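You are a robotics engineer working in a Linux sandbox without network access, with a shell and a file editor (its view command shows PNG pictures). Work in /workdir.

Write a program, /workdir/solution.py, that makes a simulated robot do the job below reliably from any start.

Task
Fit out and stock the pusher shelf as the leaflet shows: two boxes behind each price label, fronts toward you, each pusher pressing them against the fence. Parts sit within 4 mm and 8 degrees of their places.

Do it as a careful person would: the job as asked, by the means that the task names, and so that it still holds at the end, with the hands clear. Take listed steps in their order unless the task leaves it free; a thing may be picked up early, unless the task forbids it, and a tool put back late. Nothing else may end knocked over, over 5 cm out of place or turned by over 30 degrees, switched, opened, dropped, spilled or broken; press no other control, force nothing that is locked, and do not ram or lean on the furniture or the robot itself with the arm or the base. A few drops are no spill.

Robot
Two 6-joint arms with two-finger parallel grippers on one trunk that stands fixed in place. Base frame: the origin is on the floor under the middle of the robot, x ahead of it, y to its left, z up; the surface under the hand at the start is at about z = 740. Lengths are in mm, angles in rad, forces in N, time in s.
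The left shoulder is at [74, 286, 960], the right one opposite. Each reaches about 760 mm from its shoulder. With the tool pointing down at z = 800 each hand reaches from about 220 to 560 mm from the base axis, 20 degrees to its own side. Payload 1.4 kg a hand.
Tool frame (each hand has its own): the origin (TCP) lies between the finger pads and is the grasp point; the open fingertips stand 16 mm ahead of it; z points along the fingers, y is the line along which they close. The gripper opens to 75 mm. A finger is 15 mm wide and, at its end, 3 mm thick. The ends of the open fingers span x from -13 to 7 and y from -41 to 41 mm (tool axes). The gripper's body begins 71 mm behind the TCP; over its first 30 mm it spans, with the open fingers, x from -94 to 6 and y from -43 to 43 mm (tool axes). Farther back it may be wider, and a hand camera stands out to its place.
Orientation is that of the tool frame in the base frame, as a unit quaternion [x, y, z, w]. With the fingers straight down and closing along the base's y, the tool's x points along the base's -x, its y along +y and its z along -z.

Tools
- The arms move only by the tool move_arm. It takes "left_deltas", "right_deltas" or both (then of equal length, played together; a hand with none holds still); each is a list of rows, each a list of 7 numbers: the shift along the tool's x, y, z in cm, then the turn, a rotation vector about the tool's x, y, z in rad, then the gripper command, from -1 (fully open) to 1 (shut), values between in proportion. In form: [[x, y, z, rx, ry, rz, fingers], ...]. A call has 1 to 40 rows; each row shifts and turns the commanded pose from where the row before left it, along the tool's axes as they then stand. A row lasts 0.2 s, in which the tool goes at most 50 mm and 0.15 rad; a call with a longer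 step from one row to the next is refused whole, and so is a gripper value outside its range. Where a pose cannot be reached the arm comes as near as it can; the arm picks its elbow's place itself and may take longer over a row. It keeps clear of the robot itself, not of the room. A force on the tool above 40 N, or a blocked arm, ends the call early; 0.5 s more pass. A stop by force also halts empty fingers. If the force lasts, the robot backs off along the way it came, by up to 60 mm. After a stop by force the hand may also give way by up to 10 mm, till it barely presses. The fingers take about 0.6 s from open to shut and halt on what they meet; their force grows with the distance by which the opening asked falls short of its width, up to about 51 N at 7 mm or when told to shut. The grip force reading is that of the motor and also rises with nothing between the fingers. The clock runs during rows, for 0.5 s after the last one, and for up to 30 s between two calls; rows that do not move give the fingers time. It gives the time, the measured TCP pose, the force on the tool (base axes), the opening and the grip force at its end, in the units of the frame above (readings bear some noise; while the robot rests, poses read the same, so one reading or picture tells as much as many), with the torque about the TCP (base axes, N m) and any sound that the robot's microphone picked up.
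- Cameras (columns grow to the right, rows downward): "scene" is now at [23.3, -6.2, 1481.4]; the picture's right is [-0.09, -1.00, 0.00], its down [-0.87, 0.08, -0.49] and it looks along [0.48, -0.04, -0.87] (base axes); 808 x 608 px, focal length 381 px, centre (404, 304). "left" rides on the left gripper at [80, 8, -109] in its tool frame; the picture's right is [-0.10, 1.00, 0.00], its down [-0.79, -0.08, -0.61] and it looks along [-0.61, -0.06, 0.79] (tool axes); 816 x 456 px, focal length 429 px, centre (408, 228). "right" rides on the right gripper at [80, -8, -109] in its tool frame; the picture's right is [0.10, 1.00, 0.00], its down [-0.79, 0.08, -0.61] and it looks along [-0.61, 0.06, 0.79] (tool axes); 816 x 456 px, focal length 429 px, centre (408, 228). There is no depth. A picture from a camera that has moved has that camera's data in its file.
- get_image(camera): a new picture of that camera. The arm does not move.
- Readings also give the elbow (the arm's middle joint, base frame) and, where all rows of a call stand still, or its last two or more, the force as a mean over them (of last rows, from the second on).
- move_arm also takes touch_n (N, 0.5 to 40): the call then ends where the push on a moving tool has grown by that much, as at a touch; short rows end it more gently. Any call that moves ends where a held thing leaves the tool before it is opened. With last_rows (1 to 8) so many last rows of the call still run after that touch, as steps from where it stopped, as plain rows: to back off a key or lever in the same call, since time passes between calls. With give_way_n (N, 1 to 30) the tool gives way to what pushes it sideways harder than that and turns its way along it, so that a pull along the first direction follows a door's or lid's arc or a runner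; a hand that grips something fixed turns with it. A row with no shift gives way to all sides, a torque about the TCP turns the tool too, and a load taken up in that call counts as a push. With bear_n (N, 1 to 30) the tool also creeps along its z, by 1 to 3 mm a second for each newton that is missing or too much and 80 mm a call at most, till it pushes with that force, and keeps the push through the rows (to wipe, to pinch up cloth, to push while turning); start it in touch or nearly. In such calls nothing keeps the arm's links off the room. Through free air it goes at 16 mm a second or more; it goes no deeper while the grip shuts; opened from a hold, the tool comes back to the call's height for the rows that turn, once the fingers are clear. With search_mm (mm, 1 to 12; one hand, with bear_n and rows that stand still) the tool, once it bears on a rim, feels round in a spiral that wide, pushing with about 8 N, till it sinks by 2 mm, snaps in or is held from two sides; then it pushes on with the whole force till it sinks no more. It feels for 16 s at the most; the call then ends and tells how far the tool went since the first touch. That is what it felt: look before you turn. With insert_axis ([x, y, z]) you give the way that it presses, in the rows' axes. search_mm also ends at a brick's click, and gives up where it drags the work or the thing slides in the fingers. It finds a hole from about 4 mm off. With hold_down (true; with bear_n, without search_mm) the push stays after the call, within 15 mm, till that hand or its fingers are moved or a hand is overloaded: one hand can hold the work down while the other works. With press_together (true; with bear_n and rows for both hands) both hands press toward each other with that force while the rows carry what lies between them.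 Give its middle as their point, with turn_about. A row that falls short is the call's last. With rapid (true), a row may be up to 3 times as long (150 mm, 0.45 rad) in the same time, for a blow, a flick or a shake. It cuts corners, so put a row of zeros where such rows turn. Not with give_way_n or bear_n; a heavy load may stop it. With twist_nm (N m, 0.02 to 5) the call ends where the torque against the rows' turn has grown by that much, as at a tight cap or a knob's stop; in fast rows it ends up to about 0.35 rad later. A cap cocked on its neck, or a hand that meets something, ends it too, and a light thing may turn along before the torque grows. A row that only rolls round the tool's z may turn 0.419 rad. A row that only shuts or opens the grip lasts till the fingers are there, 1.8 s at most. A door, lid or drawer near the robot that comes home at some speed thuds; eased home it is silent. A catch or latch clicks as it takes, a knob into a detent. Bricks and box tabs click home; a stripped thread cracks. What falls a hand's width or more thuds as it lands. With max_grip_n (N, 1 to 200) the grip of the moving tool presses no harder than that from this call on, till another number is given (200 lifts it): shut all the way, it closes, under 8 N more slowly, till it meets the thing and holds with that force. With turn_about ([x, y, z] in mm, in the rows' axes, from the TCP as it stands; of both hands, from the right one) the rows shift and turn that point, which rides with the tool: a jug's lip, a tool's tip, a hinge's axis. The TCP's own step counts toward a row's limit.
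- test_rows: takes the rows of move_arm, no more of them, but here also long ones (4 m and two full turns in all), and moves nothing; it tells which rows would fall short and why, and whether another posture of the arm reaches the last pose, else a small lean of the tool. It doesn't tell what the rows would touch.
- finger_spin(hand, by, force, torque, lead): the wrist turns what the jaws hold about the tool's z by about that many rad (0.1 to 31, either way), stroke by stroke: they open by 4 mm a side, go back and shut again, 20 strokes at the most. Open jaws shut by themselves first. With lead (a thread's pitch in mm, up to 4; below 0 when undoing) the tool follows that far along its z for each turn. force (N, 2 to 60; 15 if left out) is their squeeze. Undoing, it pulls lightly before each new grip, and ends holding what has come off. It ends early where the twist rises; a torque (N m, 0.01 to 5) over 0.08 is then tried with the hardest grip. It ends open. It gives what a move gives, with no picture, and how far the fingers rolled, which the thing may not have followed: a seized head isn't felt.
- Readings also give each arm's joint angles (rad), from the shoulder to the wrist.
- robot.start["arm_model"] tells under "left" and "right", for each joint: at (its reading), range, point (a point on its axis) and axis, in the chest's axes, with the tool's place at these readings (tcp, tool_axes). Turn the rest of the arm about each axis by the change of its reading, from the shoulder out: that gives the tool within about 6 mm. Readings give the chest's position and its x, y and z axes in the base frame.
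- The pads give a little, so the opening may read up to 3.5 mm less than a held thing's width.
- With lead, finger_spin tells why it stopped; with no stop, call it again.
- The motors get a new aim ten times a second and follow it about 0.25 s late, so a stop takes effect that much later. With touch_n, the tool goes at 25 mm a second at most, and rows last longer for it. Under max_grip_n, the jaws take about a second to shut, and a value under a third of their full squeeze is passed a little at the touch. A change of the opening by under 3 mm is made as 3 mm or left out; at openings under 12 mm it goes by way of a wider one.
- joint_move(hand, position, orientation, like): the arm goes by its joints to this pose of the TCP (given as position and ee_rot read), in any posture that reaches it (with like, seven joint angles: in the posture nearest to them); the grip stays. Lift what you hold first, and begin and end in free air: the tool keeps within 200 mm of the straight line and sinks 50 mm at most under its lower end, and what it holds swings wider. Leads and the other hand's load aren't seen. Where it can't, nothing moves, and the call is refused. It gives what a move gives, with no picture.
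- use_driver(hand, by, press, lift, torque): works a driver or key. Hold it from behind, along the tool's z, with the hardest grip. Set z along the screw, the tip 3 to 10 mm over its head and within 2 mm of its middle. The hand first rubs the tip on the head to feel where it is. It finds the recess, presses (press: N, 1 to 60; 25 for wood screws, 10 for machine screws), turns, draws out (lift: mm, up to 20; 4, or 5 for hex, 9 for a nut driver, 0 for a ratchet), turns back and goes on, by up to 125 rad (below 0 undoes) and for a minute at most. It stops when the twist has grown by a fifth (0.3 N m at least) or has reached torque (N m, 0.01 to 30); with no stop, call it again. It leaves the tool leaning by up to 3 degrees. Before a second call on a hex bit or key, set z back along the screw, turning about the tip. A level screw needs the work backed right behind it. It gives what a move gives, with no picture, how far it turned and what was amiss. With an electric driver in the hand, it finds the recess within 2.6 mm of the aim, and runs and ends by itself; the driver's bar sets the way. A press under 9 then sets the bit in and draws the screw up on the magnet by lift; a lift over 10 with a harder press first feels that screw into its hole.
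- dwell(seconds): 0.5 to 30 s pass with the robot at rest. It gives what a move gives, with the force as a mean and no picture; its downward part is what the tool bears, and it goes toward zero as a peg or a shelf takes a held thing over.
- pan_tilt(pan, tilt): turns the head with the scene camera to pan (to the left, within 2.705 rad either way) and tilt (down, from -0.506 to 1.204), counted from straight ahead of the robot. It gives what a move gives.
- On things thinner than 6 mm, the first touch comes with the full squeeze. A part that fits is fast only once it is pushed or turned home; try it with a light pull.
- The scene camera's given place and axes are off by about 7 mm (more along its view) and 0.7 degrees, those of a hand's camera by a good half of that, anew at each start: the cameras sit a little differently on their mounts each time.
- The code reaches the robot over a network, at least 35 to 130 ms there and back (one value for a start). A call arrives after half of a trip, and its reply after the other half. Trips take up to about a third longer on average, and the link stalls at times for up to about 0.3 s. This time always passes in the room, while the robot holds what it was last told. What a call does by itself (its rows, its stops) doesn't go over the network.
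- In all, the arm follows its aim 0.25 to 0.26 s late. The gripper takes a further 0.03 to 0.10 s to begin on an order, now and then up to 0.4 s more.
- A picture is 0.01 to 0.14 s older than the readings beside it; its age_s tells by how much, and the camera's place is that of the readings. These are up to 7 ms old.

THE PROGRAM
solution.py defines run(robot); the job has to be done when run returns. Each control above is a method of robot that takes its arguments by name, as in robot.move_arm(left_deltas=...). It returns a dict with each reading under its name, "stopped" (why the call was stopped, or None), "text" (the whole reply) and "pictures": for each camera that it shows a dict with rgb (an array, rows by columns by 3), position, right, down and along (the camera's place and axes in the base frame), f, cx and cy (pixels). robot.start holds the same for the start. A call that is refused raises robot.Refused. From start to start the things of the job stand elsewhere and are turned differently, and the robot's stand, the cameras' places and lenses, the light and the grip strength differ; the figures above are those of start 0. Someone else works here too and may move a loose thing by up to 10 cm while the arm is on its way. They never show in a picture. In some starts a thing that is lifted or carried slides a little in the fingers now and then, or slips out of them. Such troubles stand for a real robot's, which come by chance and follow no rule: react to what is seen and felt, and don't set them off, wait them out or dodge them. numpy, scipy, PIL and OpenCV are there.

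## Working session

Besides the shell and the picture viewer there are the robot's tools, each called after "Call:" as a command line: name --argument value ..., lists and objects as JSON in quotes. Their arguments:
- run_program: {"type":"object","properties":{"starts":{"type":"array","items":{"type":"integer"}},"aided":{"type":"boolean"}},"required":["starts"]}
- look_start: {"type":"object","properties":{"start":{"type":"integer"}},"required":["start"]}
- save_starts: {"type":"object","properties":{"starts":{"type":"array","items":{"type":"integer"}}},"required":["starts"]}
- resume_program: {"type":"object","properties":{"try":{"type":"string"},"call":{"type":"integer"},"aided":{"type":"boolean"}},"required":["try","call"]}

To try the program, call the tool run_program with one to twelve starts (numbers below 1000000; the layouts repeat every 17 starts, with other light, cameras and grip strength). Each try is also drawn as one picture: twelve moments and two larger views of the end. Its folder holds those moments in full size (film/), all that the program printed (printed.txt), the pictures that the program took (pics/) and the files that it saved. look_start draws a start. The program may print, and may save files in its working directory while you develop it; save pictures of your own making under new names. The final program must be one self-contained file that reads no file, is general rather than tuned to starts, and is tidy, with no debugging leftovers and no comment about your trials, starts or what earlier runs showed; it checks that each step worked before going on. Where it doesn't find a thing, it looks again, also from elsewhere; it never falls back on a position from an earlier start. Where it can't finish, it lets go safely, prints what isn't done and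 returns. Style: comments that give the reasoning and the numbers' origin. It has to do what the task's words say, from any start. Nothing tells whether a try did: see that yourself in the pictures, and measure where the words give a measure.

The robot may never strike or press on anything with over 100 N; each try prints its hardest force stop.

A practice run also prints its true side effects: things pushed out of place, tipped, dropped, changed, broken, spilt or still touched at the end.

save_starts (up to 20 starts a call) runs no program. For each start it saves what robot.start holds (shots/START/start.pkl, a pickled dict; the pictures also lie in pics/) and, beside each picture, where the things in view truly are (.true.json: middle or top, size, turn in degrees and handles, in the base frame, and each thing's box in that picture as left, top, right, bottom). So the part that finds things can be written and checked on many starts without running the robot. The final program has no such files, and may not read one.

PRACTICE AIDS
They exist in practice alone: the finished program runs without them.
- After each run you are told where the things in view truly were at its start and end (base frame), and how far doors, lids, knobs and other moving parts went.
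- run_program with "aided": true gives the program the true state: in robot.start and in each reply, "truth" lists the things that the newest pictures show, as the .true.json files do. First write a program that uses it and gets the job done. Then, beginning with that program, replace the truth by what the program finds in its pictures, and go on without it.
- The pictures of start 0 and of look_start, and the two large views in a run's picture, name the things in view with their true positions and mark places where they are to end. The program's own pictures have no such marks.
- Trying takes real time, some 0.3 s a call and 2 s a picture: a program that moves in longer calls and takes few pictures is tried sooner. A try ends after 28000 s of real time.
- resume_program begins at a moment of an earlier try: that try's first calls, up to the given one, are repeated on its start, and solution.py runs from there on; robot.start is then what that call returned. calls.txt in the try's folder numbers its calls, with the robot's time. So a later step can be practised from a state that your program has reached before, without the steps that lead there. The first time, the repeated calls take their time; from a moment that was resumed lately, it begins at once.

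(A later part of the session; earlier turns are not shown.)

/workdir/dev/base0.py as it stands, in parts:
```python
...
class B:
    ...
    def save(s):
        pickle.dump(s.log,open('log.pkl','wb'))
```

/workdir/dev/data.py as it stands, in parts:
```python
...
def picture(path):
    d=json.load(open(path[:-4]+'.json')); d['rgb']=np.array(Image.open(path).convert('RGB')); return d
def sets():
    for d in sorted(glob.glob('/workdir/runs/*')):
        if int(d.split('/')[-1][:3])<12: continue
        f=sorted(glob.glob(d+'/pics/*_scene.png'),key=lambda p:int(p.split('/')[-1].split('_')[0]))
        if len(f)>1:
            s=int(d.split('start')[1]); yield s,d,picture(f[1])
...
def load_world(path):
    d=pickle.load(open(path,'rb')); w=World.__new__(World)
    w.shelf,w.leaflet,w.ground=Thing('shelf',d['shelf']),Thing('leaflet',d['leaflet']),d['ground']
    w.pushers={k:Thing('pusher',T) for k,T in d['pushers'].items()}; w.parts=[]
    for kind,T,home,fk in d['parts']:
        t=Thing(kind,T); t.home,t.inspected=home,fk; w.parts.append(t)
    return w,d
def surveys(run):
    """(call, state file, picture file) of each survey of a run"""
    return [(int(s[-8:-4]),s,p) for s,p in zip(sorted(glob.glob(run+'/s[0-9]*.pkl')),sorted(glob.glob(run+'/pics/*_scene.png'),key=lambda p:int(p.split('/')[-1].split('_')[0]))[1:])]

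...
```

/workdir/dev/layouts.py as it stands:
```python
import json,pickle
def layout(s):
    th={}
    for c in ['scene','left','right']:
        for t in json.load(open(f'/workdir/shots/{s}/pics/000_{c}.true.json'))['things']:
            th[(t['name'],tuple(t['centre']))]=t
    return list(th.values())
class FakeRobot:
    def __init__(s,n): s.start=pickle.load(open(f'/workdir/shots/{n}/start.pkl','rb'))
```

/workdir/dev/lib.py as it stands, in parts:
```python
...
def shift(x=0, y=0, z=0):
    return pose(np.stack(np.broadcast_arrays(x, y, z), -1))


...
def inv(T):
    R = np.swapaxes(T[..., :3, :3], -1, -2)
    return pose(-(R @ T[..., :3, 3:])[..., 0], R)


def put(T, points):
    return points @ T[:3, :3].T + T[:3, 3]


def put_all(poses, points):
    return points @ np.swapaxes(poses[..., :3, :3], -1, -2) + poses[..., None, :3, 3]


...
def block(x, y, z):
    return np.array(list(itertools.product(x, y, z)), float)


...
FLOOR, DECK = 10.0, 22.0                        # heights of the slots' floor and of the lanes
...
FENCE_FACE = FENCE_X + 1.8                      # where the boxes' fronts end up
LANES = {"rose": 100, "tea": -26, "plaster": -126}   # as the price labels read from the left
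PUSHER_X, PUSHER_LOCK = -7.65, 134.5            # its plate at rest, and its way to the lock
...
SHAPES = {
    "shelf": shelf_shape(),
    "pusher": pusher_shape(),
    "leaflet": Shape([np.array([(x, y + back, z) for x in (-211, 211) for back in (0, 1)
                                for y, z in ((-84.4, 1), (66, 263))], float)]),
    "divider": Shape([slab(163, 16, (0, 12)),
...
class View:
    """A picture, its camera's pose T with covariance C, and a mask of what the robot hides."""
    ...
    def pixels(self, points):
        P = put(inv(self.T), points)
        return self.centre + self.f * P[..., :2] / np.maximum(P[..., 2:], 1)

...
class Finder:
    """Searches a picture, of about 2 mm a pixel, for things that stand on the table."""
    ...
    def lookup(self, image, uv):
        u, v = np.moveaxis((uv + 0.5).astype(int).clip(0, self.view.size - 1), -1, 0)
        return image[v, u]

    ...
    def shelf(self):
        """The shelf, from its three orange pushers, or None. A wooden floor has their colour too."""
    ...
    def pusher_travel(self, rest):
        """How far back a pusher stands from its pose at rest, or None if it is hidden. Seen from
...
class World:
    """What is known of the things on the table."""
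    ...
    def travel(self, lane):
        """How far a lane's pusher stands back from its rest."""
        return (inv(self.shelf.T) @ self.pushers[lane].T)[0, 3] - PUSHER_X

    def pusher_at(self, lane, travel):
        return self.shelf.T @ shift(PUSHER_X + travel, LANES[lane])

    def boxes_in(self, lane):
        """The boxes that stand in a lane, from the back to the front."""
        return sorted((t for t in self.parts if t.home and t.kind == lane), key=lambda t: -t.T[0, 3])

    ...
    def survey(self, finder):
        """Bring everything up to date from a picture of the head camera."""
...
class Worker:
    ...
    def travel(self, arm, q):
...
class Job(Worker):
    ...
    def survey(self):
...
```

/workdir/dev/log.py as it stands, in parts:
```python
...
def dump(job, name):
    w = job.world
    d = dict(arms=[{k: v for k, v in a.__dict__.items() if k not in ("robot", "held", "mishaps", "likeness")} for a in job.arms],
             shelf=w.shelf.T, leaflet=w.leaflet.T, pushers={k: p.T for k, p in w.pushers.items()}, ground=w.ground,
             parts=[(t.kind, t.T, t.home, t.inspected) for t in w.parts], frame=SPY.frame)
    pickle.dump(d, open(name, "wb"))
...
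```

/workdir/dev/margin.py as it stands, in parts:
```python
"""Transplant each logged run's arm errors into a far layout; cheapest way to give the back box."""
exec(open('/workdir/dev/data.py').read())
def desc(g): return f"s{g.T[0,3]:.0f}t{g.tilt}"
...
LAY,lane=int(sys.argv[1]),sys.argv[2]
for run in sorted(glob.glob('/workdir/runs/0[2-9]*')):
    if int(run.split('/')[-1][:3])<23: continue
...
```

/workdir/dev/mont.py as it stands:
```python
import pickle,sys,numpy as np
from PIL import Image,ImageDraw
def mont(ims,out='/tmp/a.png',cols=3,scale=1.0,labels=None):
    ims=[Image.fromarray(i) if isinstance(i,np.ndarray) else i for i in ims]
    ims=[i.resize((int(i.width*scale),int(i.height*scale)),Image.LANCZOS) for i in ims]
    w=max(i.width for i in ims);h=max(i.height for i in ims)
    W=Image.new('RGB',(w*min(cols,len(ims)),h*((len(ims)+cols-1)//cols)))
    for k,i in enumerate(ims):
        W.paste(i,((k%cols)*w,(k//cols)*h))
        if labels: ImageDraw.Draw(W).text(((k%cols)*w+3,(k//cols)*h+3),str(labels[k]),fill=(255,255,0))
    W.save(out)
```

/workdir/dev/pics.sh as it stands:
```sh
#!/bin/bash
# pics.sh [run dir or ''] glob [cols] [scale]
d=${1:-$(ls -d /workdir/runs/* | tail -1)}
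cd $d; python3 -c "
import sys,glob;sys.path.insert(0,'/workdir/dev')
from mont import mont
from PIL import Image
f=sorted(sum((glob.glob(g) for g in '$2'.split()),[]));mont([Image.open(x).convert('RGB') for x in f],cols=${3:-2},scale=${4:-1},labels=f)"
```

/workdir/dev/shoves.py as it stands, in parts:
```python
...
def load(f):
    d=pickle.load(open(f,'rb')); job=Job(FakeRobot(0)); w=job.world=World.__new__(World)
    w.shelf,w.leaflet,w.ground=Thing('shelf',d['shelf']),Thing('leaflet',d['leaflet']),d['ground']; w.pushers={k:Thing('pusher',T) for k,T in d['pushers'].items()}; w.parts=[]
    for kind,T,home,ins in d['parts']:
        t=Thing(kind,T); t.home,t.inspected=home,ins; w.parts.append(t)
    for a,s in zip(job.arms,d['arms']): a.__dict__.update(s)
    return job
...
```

View /tmp/a.png

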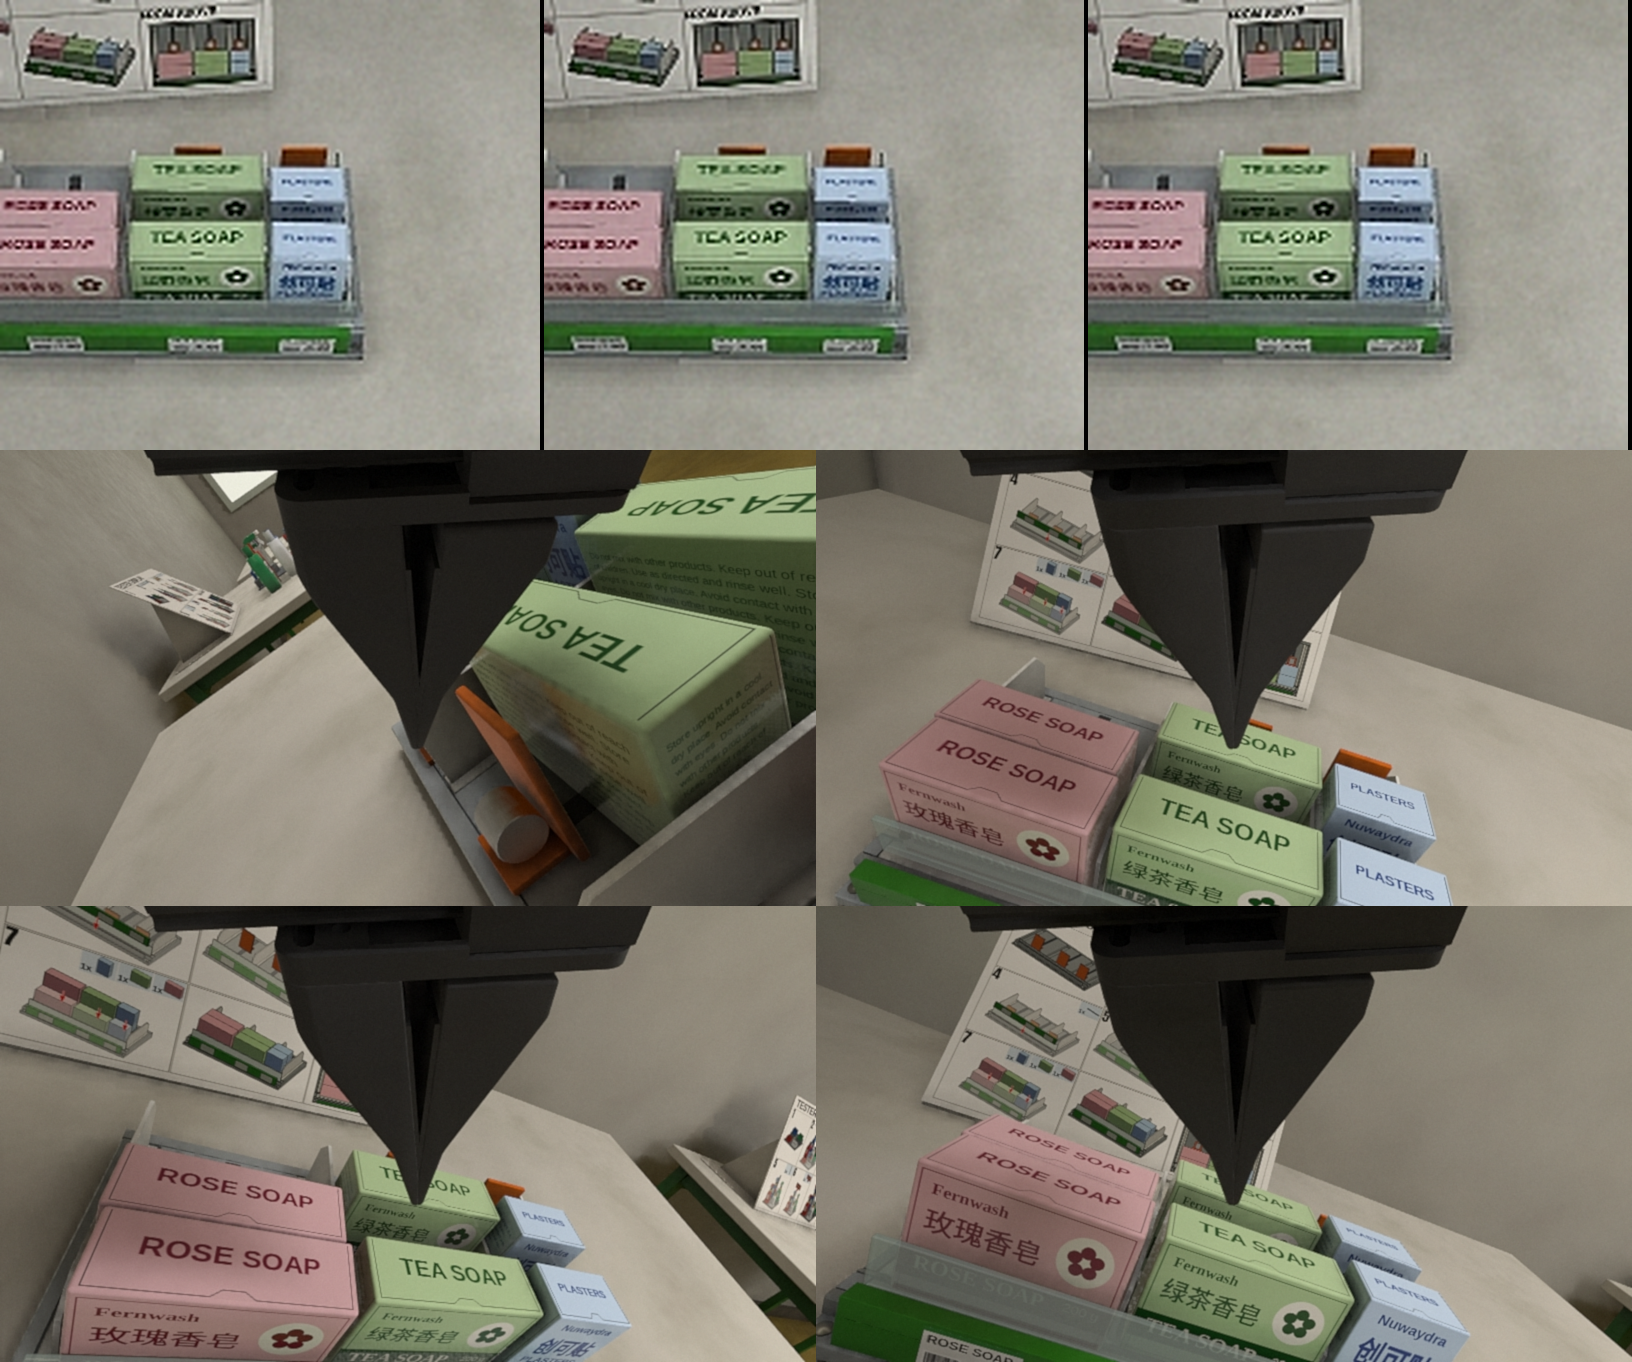

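```bash
cd /workdir && cat > /tmp/t.py <<'EOF'
exec(open('/workdir/dev/data.py').read())
R='runs/044_start147/pics/'
fs=sorted(glob.glob(R+'*_scene.png'),key=lambda p:int(p.split('/')[-1].split('_')[0]))
v=View(picture(fs[1])); v.hidden[:]=False; f=Finder(v); w=World(f); w.survey(f); err=inv(v.given)@v.T
for p in fs[-6:]:
    v=View(picture(p)); v.T=v.given@err; f=Finder(v)
    for lane in LANES:
        rest=w.pusher_at(lane,0); travels = np.arange(-10, PUSHER_LOCK + 20)
        tops = put_all(rest @ shift(travels), block([0], (-10, 0, 10), [SHAPES["pusher"].high[2]]))
        o=f.lookup(f.tinted["pusher"], v.pixels(tops)).mean(1)
        print(p[-13:],lane,f.pusher_travel(rest),[(int(t),round(x,1)) for t,x in zip(travels,o) if x>0][:30])
    if '960' in p:
        im=v.image[200:350,330:510].clip(0,255).astype(np.uint8); m=im.copy(); m[f.tinted['pusher'][200:350,330:510]]=(255,0,255)
        Image.fromarray(np.hstack([im,m])).resize((1440,600),Image.NEAREST).save('/tmp/a.png')
EOF
OMP_NUM_THREADS=1 python3 /tmp/t.py | sed 's/np.float64//g' | cut -c1-200
```

```text
916_scene.png rose None []
916_scene.png tea None []
916_scene.png plaster 130.0 [(119, (1.0)), (120, (1.0)), (121, (1.0)), (122, (1.0)), (123, (1.0)), (124, (1.0)), (125, (1.0)), (126, (1.0)), (127, (1.0)), (128, (1.0)), (129, (1.0)), (130, (1.0)), (13
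933_scene.png rose None []
933_scene.png tea None []
933_scene.png plaster 130.0 [(119, (1.0)), (120, (1.0)), (121, (1.0)), (122, (1.0)), (123, (1.0)), (124, (1.0)), (125, (1.0)), (126, (1.0)), (127, (1.0)), (128, (1.0)), (129, (1.0)), (130, (1.0)), (13
947_scene.png rose None []
947_scene.png tea None []
947_scene.png plaster 130.0 [(119, (1.0)), (120, (1.0)), (121, (1.0)), (122, (1.0)), (123, (1.0)), (124, (1.0)), (125, (1.0)), (126, (1.0)), (127, (1.0)), (128, (1.0)), (129, (1.0)), (130, (1.0)), (13
960_scene.png rose None []
960_scene.png tea None []
960_scene.png plaster 130.0 [(119, (1.0)), (120, (1.0)), (121, (1.0)), (122, (1.0)), (123, (1.0)), (124, (1.0)), (125, (1.0)), (126, (1.0)), (127, (1.0)), (128, (1.0)), (129, (1.0)), (130, (1.0)), (13
974_scene.png rose None []
974_scene.png tea None []
974_scene.png plaster None []
980_scene.png rose None []
980_scene.png tea None []
980_scene.png plaster None []
```

View /tmp/a.png

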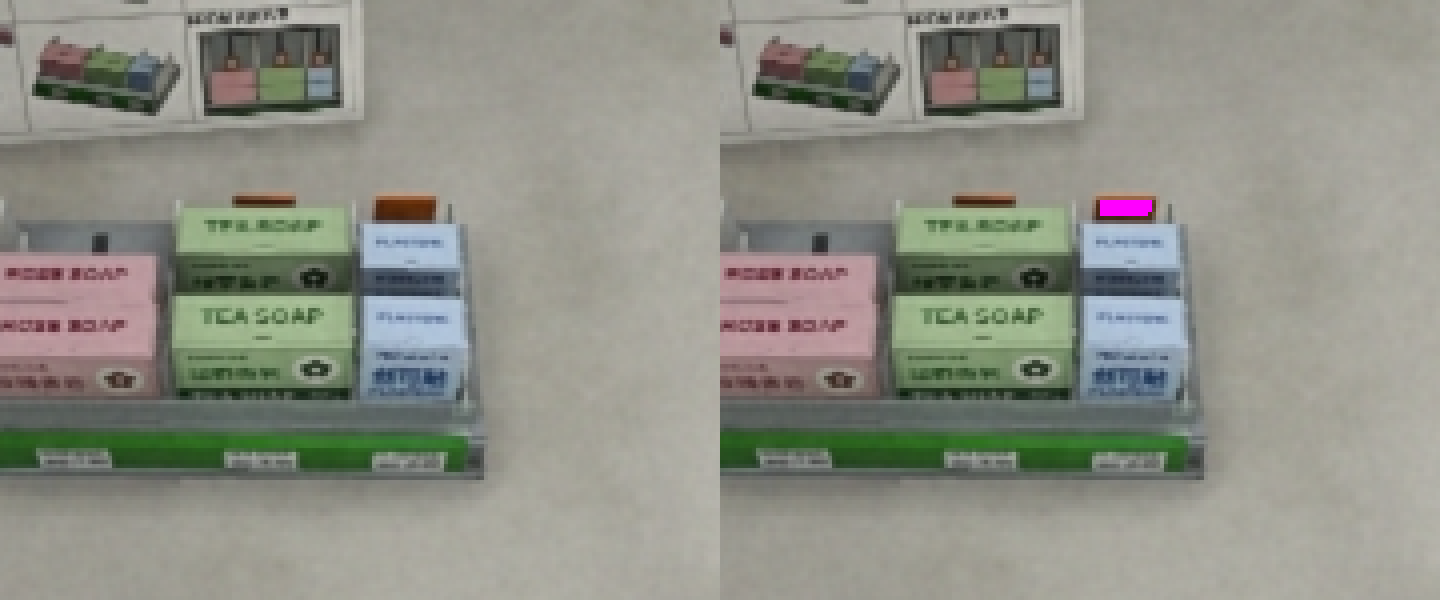

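```bash
cd /workdir && cat > dev/closed.py <<'EOF'
"""Share of box colour behind the stocked place, per lane state, over logged surveys."""
exec(open('/workdir/dev/data.py').read())
out=[]
for run in sorted(glob.glob('/workdir/runs/0[2-9]*'))[int(sys.argv[1])::2]:
    if int(run.split('/')[-1][:3])<23: continue
    S=surveys(run)
    if len(S)<20 or len(glob.glob(run+'/s[0-9]*.pkl'))!=len(glob.glob(run+'/pics/*_scene.png'))-1: continue
    for c,s,p in S[-9:]:
        w,d=load_world(s)
        lanes=[k for k in LANES if len(w.boxes_in(k))==2]
        if not lanes: continue
        v=View(picture(p)); v.T=d['T'] if 'T' in d else v.given@d['head']
        f=Finder(v)
        for k in lanes:
            top=DECK+SHAPES[k].high[2]; back=FENCE_FACE+4*SHAPES[k].high[1]
            xs=np.arange(-10,50,4)
            pts=put(w.shelf.T,block(back+xs,LANES[k]+np.linspace(-25,25,11),[top]))
            sh=f.lookup(f.tinted[k],v.pixels(pts)).reshape(len(xs),-1).mean(1)
            b=(inv(w.shelf.T)@w.boxes_in(k)[0].T)[0,3]+SHAPES[k].high[1]-back
            out.append((run.split('/')[-1],c,k,w.travel(k),b,f.pusher_travel(w.pusher_at(k,0)),sh))
pickle.dump(out,open(f'/tmp/closed{sys.argv[1]}.pkl','wb'))
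EOF
python3 -c "
import pickle; d=pickle.load(open('/workdir/runs/043_start130/s0812.pkl','rb')); print(d.keys())"; sed -n 80,120p dev/log.py; dev/pics.sh runs/043_start130 'o08[1-4][3467].jpg' 2 1; ls runs/043_start130/o08[1-4]*
```

```text
dict_keys(['arms', 'shelf', 'leaflet', 'pushers', 'ground', 'parts', 'frame'])
    SPY = Spy(robot); t0 = time.time()
    try:
        _run(SPY)
    finally:
        print("real", round(time.time() - t0), "cpu", round(time.process_time()), "calls", SPY.calls)

_work_note = note
def dump(job, name):
    w = job.world
    d = dict(arms=[{k: v for k, v in a.__dict__.items() if k not in ("robot", "held", "mishaps", "likeness")} for a in job.arms],
             shelf=w.shelf.T, leaflet=w.leaflet.T, pushers={k: p.T for k, p in w.pushers.items()}, ground=w.ground,
             parts=[(t.kind, t.T, t.home, t.inspected) for t in w.parts], frame=SPY.frame)
    pickle.dump(d, open(name, "wb"))
_survey2 = Job.survey
def survey2(self):
    view = _survey2(self)
    dump(self, f"s{SPY.calls:04d}.pkl")
    return view
Job.survey = survey2

import faulthandler, resource
FAULT = open("fault.txt", "w"); faulthandler.enable(FAULT)
_survey3 = Job.survey
def survey3(self):
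    note("   rss", resource.getrusage(resource.RUSAGE_SELF).ru_maxrss // 1024)
    return _survey3(self)
Job.survey = survey3
runs/043_start130/o0812.jpg
runs/043_start130/o0817.jpg
runs/043_start130/o0826.jpg
runs/043_start130/o0827.jpg
runs/043_start130/o0833.jpg
runs/043_start130/o0841.jpg
runs/043_start130/o0842.jpg
runs/043_start130/o0846.jpg
```

```bash
cd /workdir && sed -i "s|v.T=d\['T'\] if 'T' in d else v.given@d\['head'\]|v.hidden[:]=False; locate(v,Thing('shelf',w.shelf.T),[w.shelf],1,1) if 0 else None; w.refine(v,w.things)|" dev/closed.py; export OMP_NUM_THREADS=1; (python3 dev/closed.py 0 & python3 dev/closed.py 1; wait); python3 - <<'EOF'
import pickle,numpy as np
out=sum((pickle.load(open(f'/tmp/closed{k}.pkl','rb')) for k in (0,1)),[])
np.set_printoptions(precision=2,suppress=True,linewidth=200)
print(len(out),np.arange(-10,50,4))
for k in ('rose','tea','plaster'):
    rel=np.array([o[-1] for o in out if o[2]==k and o[3]<90]); print(k,'released',len(rel),'\n mean',rel.mean(0),'\n max ',rel.max(0))
    lock=[o for o in out if o[2]==k and o[3]>120]; L=np.array([o[-1] for o in lock]); print('locked',len(L),'\n mean',L.mean(0),'\n min ',L.min(0))
    for o in lock:
        if o[5] is None: print('  hidden',o[0],o[1],round(o[4]),o[-1])
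EOF
python3 -c "
from PIL import Image
W=Image.new('RGB',(1632,912))
for k,n in enumerate((817,833,846)): W.paste(Image.open(f'/workdir/runs/043_start130/o0{n}.jpg'),(k%2*816,k//2*456))
W.save('/tmp/a.png')"
```

```text
1148 [-10  -6  -2   2   6  10  14  18  22  26  30  34  38  42  46]
rose released 248 
 mean [1.   1.   0.97 0.22 0.   0.   0.   0.   0.   0.   0.   0.   0.   0.   0.  ] 
 max  [1.   1.   1.   1.   0.09 0.   0.   0.   0.   0.   0.   0.   0.   0.   0.  ]
locked 79 
 mean [0.99 0.99 0.99 1.   1.   1.   1.   0.96 0.82 0.49 0.37 0.33 0.34 0.33 0.31] 
 min  [0.91 0.91 0.91 1.   1.   1.   0.91 0.09 0.   0.   0.   0.   0.   0.   0.  ]
  hidden 023_start67 826 46 [1.   1.   1.   1.   1.   1.   1.   1.   1.   1.   1.   1.   1.   0.91 0.55]
  hidden 024_start78 1112 50 [1. 1. 1. 1. 1. 1. 1. 1. 1. 1. 1. 1. 1. 1. 1.]
  hidden 024_start78 1140 49 [1. 1. 1. 1. 1. 1. 1. 1. 1. 1. 1. 1. 1. 1. 1.]
  hidden 024_start78 1179 49 [1. 1. 1. 1. 1. 1. 1. 1. 1. 1. 1. 1. 1. 1. 1.]
  hidden 024_start78 1227 49 [1. 1. 1. 1. 1. 1. 1. 1. 1. 1. 1. 1. 1. 1. 1.]
  hidden 024_start78 1255 49 [1. 1. 1. 1. 1. 1. 1. 1. 1. 1. 1. 1. 1. 1. 1.]
  hidden 024_start78 1290 49 [1. 1. 1. 1. 1. 1. 1. 1. 1. 1. 1. 1. 1. 1. 1.]
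  hidden 024_start78 1402 48 [1. 1. 1. 1. 1. 1. 1. 1. 1. 1. 1. 1. 1. 1. 1.]
  hidden 027_start112 785 51 [1.   0.91 1.   1.   1.   1.   1.   1.   1.   1.   1.   1.   1.   1.   1.  ]
  hidden 023_start61 814 52 [1.   0.91 1.   1.   1.   1.   1.   1.   1.   1.   1.   1.   1.   1.   1.  ]
  hidden 042_start129 826 56 [0.91 0.91 0.91 1.   1.   1.   1.   1.   1.   1.   1.   1.   1.   1.   1.  ]
  hidden 042_start129 838 56 [0.91 0.91 0.91 1.   1.   1.   1.   1.   1.   1.   1.   1.   1.   1.   1.  ]
  hidden 042_start129 844 56 [0.91 0.91 0.91 1.   1.   1.   1.   1.   1.   1.   1.   1.   1.   1.   1.  ]
  hidden 042_start129 845 56 [0.91 0.91 0.91 1.   1.   1.   1.   1.   1.   1.   1.   1.   1.   1.   1.  ]
  hidden 042_start129 846 56 [0.91 0.91 0.91 1.   1.   1.   1.   1.   1.   1.   1.   1.   1.   1.   1.  ]
  hidden 042_start129 847 56 [0.91 0.91 0.91 1.   1.   1.   1.   1.   1.   1.   1.   1.   1.   1.   1.  ]
  hidden 042_start129 848 55 [0.91 0.91 0.91 1.   1.   1.   1.   1.   1.   1.   1.   1.   1.   1.   1.  ]
  hidden 042_start129 849 55 [0.91 0.91 0.91 1.   1.   1.   1.   1.   1.   1.   1.   1.   1.   1.   1.  ]
  hidden 042_start129 850 55 [0.91 0.91 0.91 1.   1.   1.   1.   1.   1.   1.   1.   1.   1.   1.   1.  ]
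tea released 171 
 mean [1.   1.   0.86 0.08 0.   0.   0.   0.   0.   0.   0.   0.   0.   0.   0.  ] 
 max  [1.   1.   1.   0.18 0.   0.   0.   0.   0.   0.   0.   0.   0.   0.   0.  ]
locked 265 
 mean [1.   1.   1.   1.   1.   1.   0.99 0.86 0.55 0.28 0.18 0.08 0.06 0.02 0.  ] 
 min  [0.91 1.   1.   0.   0.   0.   0.   0.   0.   0.   0.   0.   0.   0.   0.  ]
  hidden 023_start65 971 21 [1. 1. 1. 0. 0. 0. 0. 0. 0. 0. 0. 0. 0. 0. 0.]
plaster released 94 
 mean [1.   0.99 0.95 0.4  0.07 0.03 0.01 0.01 0.   0.   0.   0.   0.   0.   0.  ] 
 max  [1.   1.   1.   0.91 0.64 0.55 0.36 0.18 0.   0.   0.   0.   0.   0.   0.  ]
locked 291 
 mean [1.   1.   1.   0.99 0.99 0.97 0.86 0.39 0.07 0.03 0.03 0.03 0.03 0.   0.  ] 
 min  [0.91 0.82 0.73 0.55 0.   0.   0.   0.   0.   0.   0.   0.   0.   0.   0.  ]
  hidden 023_start62 869 44 [1.   1.   1.   1.   1.   1.   1.   1.   1.   1.   1.   1.   1.   0.18 0.  ]
  hidden 023_start62 918 44 [1.   1.   1.   1.   1.   1.   1.   1.   1.   1.   1.   1.   1.   0.18 0.  ]
  hidden 023_start62 934 44 [1. 1. 1. 1. 1. 1. 1. 1. 1. 1. 1. 1. 1. 0. 0.]
  hidden 023_start62 959 44 [1.   1.   1.   1.   1.   1.   1.   1.   1.   1.   1.   1.   1.   0.18 0.  ]
  hidden 042_start130 1203 38 [0.91 0.82 0.73 0.64 0.55 0.45 0.27 0.18 0.   0.   0.   0.   0.   0.   0.  ]
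  hidden 042_start130 1235 38 [0.91 0.82 0.73 0.64 0.55 0.36 0.27 0.18 0.   0.   0.   0.   0.   0.   0.  ]
  hidden 042_start130 1266 38 [0.91 0.82 0.73 0.73 0.55 0.45 0.36 0.18 0.   0.   0.   0.   0.   0.   0.  ]
  hidden 042_start130 1300 38 [0.91 0.82 0.73 0.64 0.55 0.36 0.27 0.18 0.   0.   0.   0.   0.   0.   0.  ]
  hidden 023_start68 826 20 [1.   1.   1.   0.55 0.   0.   0.   0.   0.   0.   0.   0.   0.   0.   0.  ]
  hidden 023_start68 851 20 [1.   1.   1.   0.55 0.   0.   0.   0.   0.   0.   0.   0.   0.   0.   0.  ]
  hidden 042_start137 791 42 [1. 1. 1. 1. 1. 1. 1. 1. 1. 1. 1. 1. 1. 0. 0.]
  hidden 042_start137 840 42 [1. 1. 1. 1. 1. 1. 1. 1. 1. 1. 1. 1. 1. 0. 0.]
  hidden 042_start137 854 42 [1. 1. 1. 1. 1. 1. 1. 1. 1. 1. 1. 1. 1. 0. 0.]
  hidden 042_start137 860 42 [1. 1. 1. 1. 1. 1. 1. 1. 1. 1. 1. 1. 1. 0. 0.]
  hidden 042_start137 873 42 [1. 1. 1. 1. 1. 1. 1. 1. 1. 1. 1. 1. 1. 0. 0.]
  hidden 042_start137 879 43 [1. 1. 1. 1. 1. 1. 1. 1. 1. 1. 1. 1. 1. 0. 0.]
```

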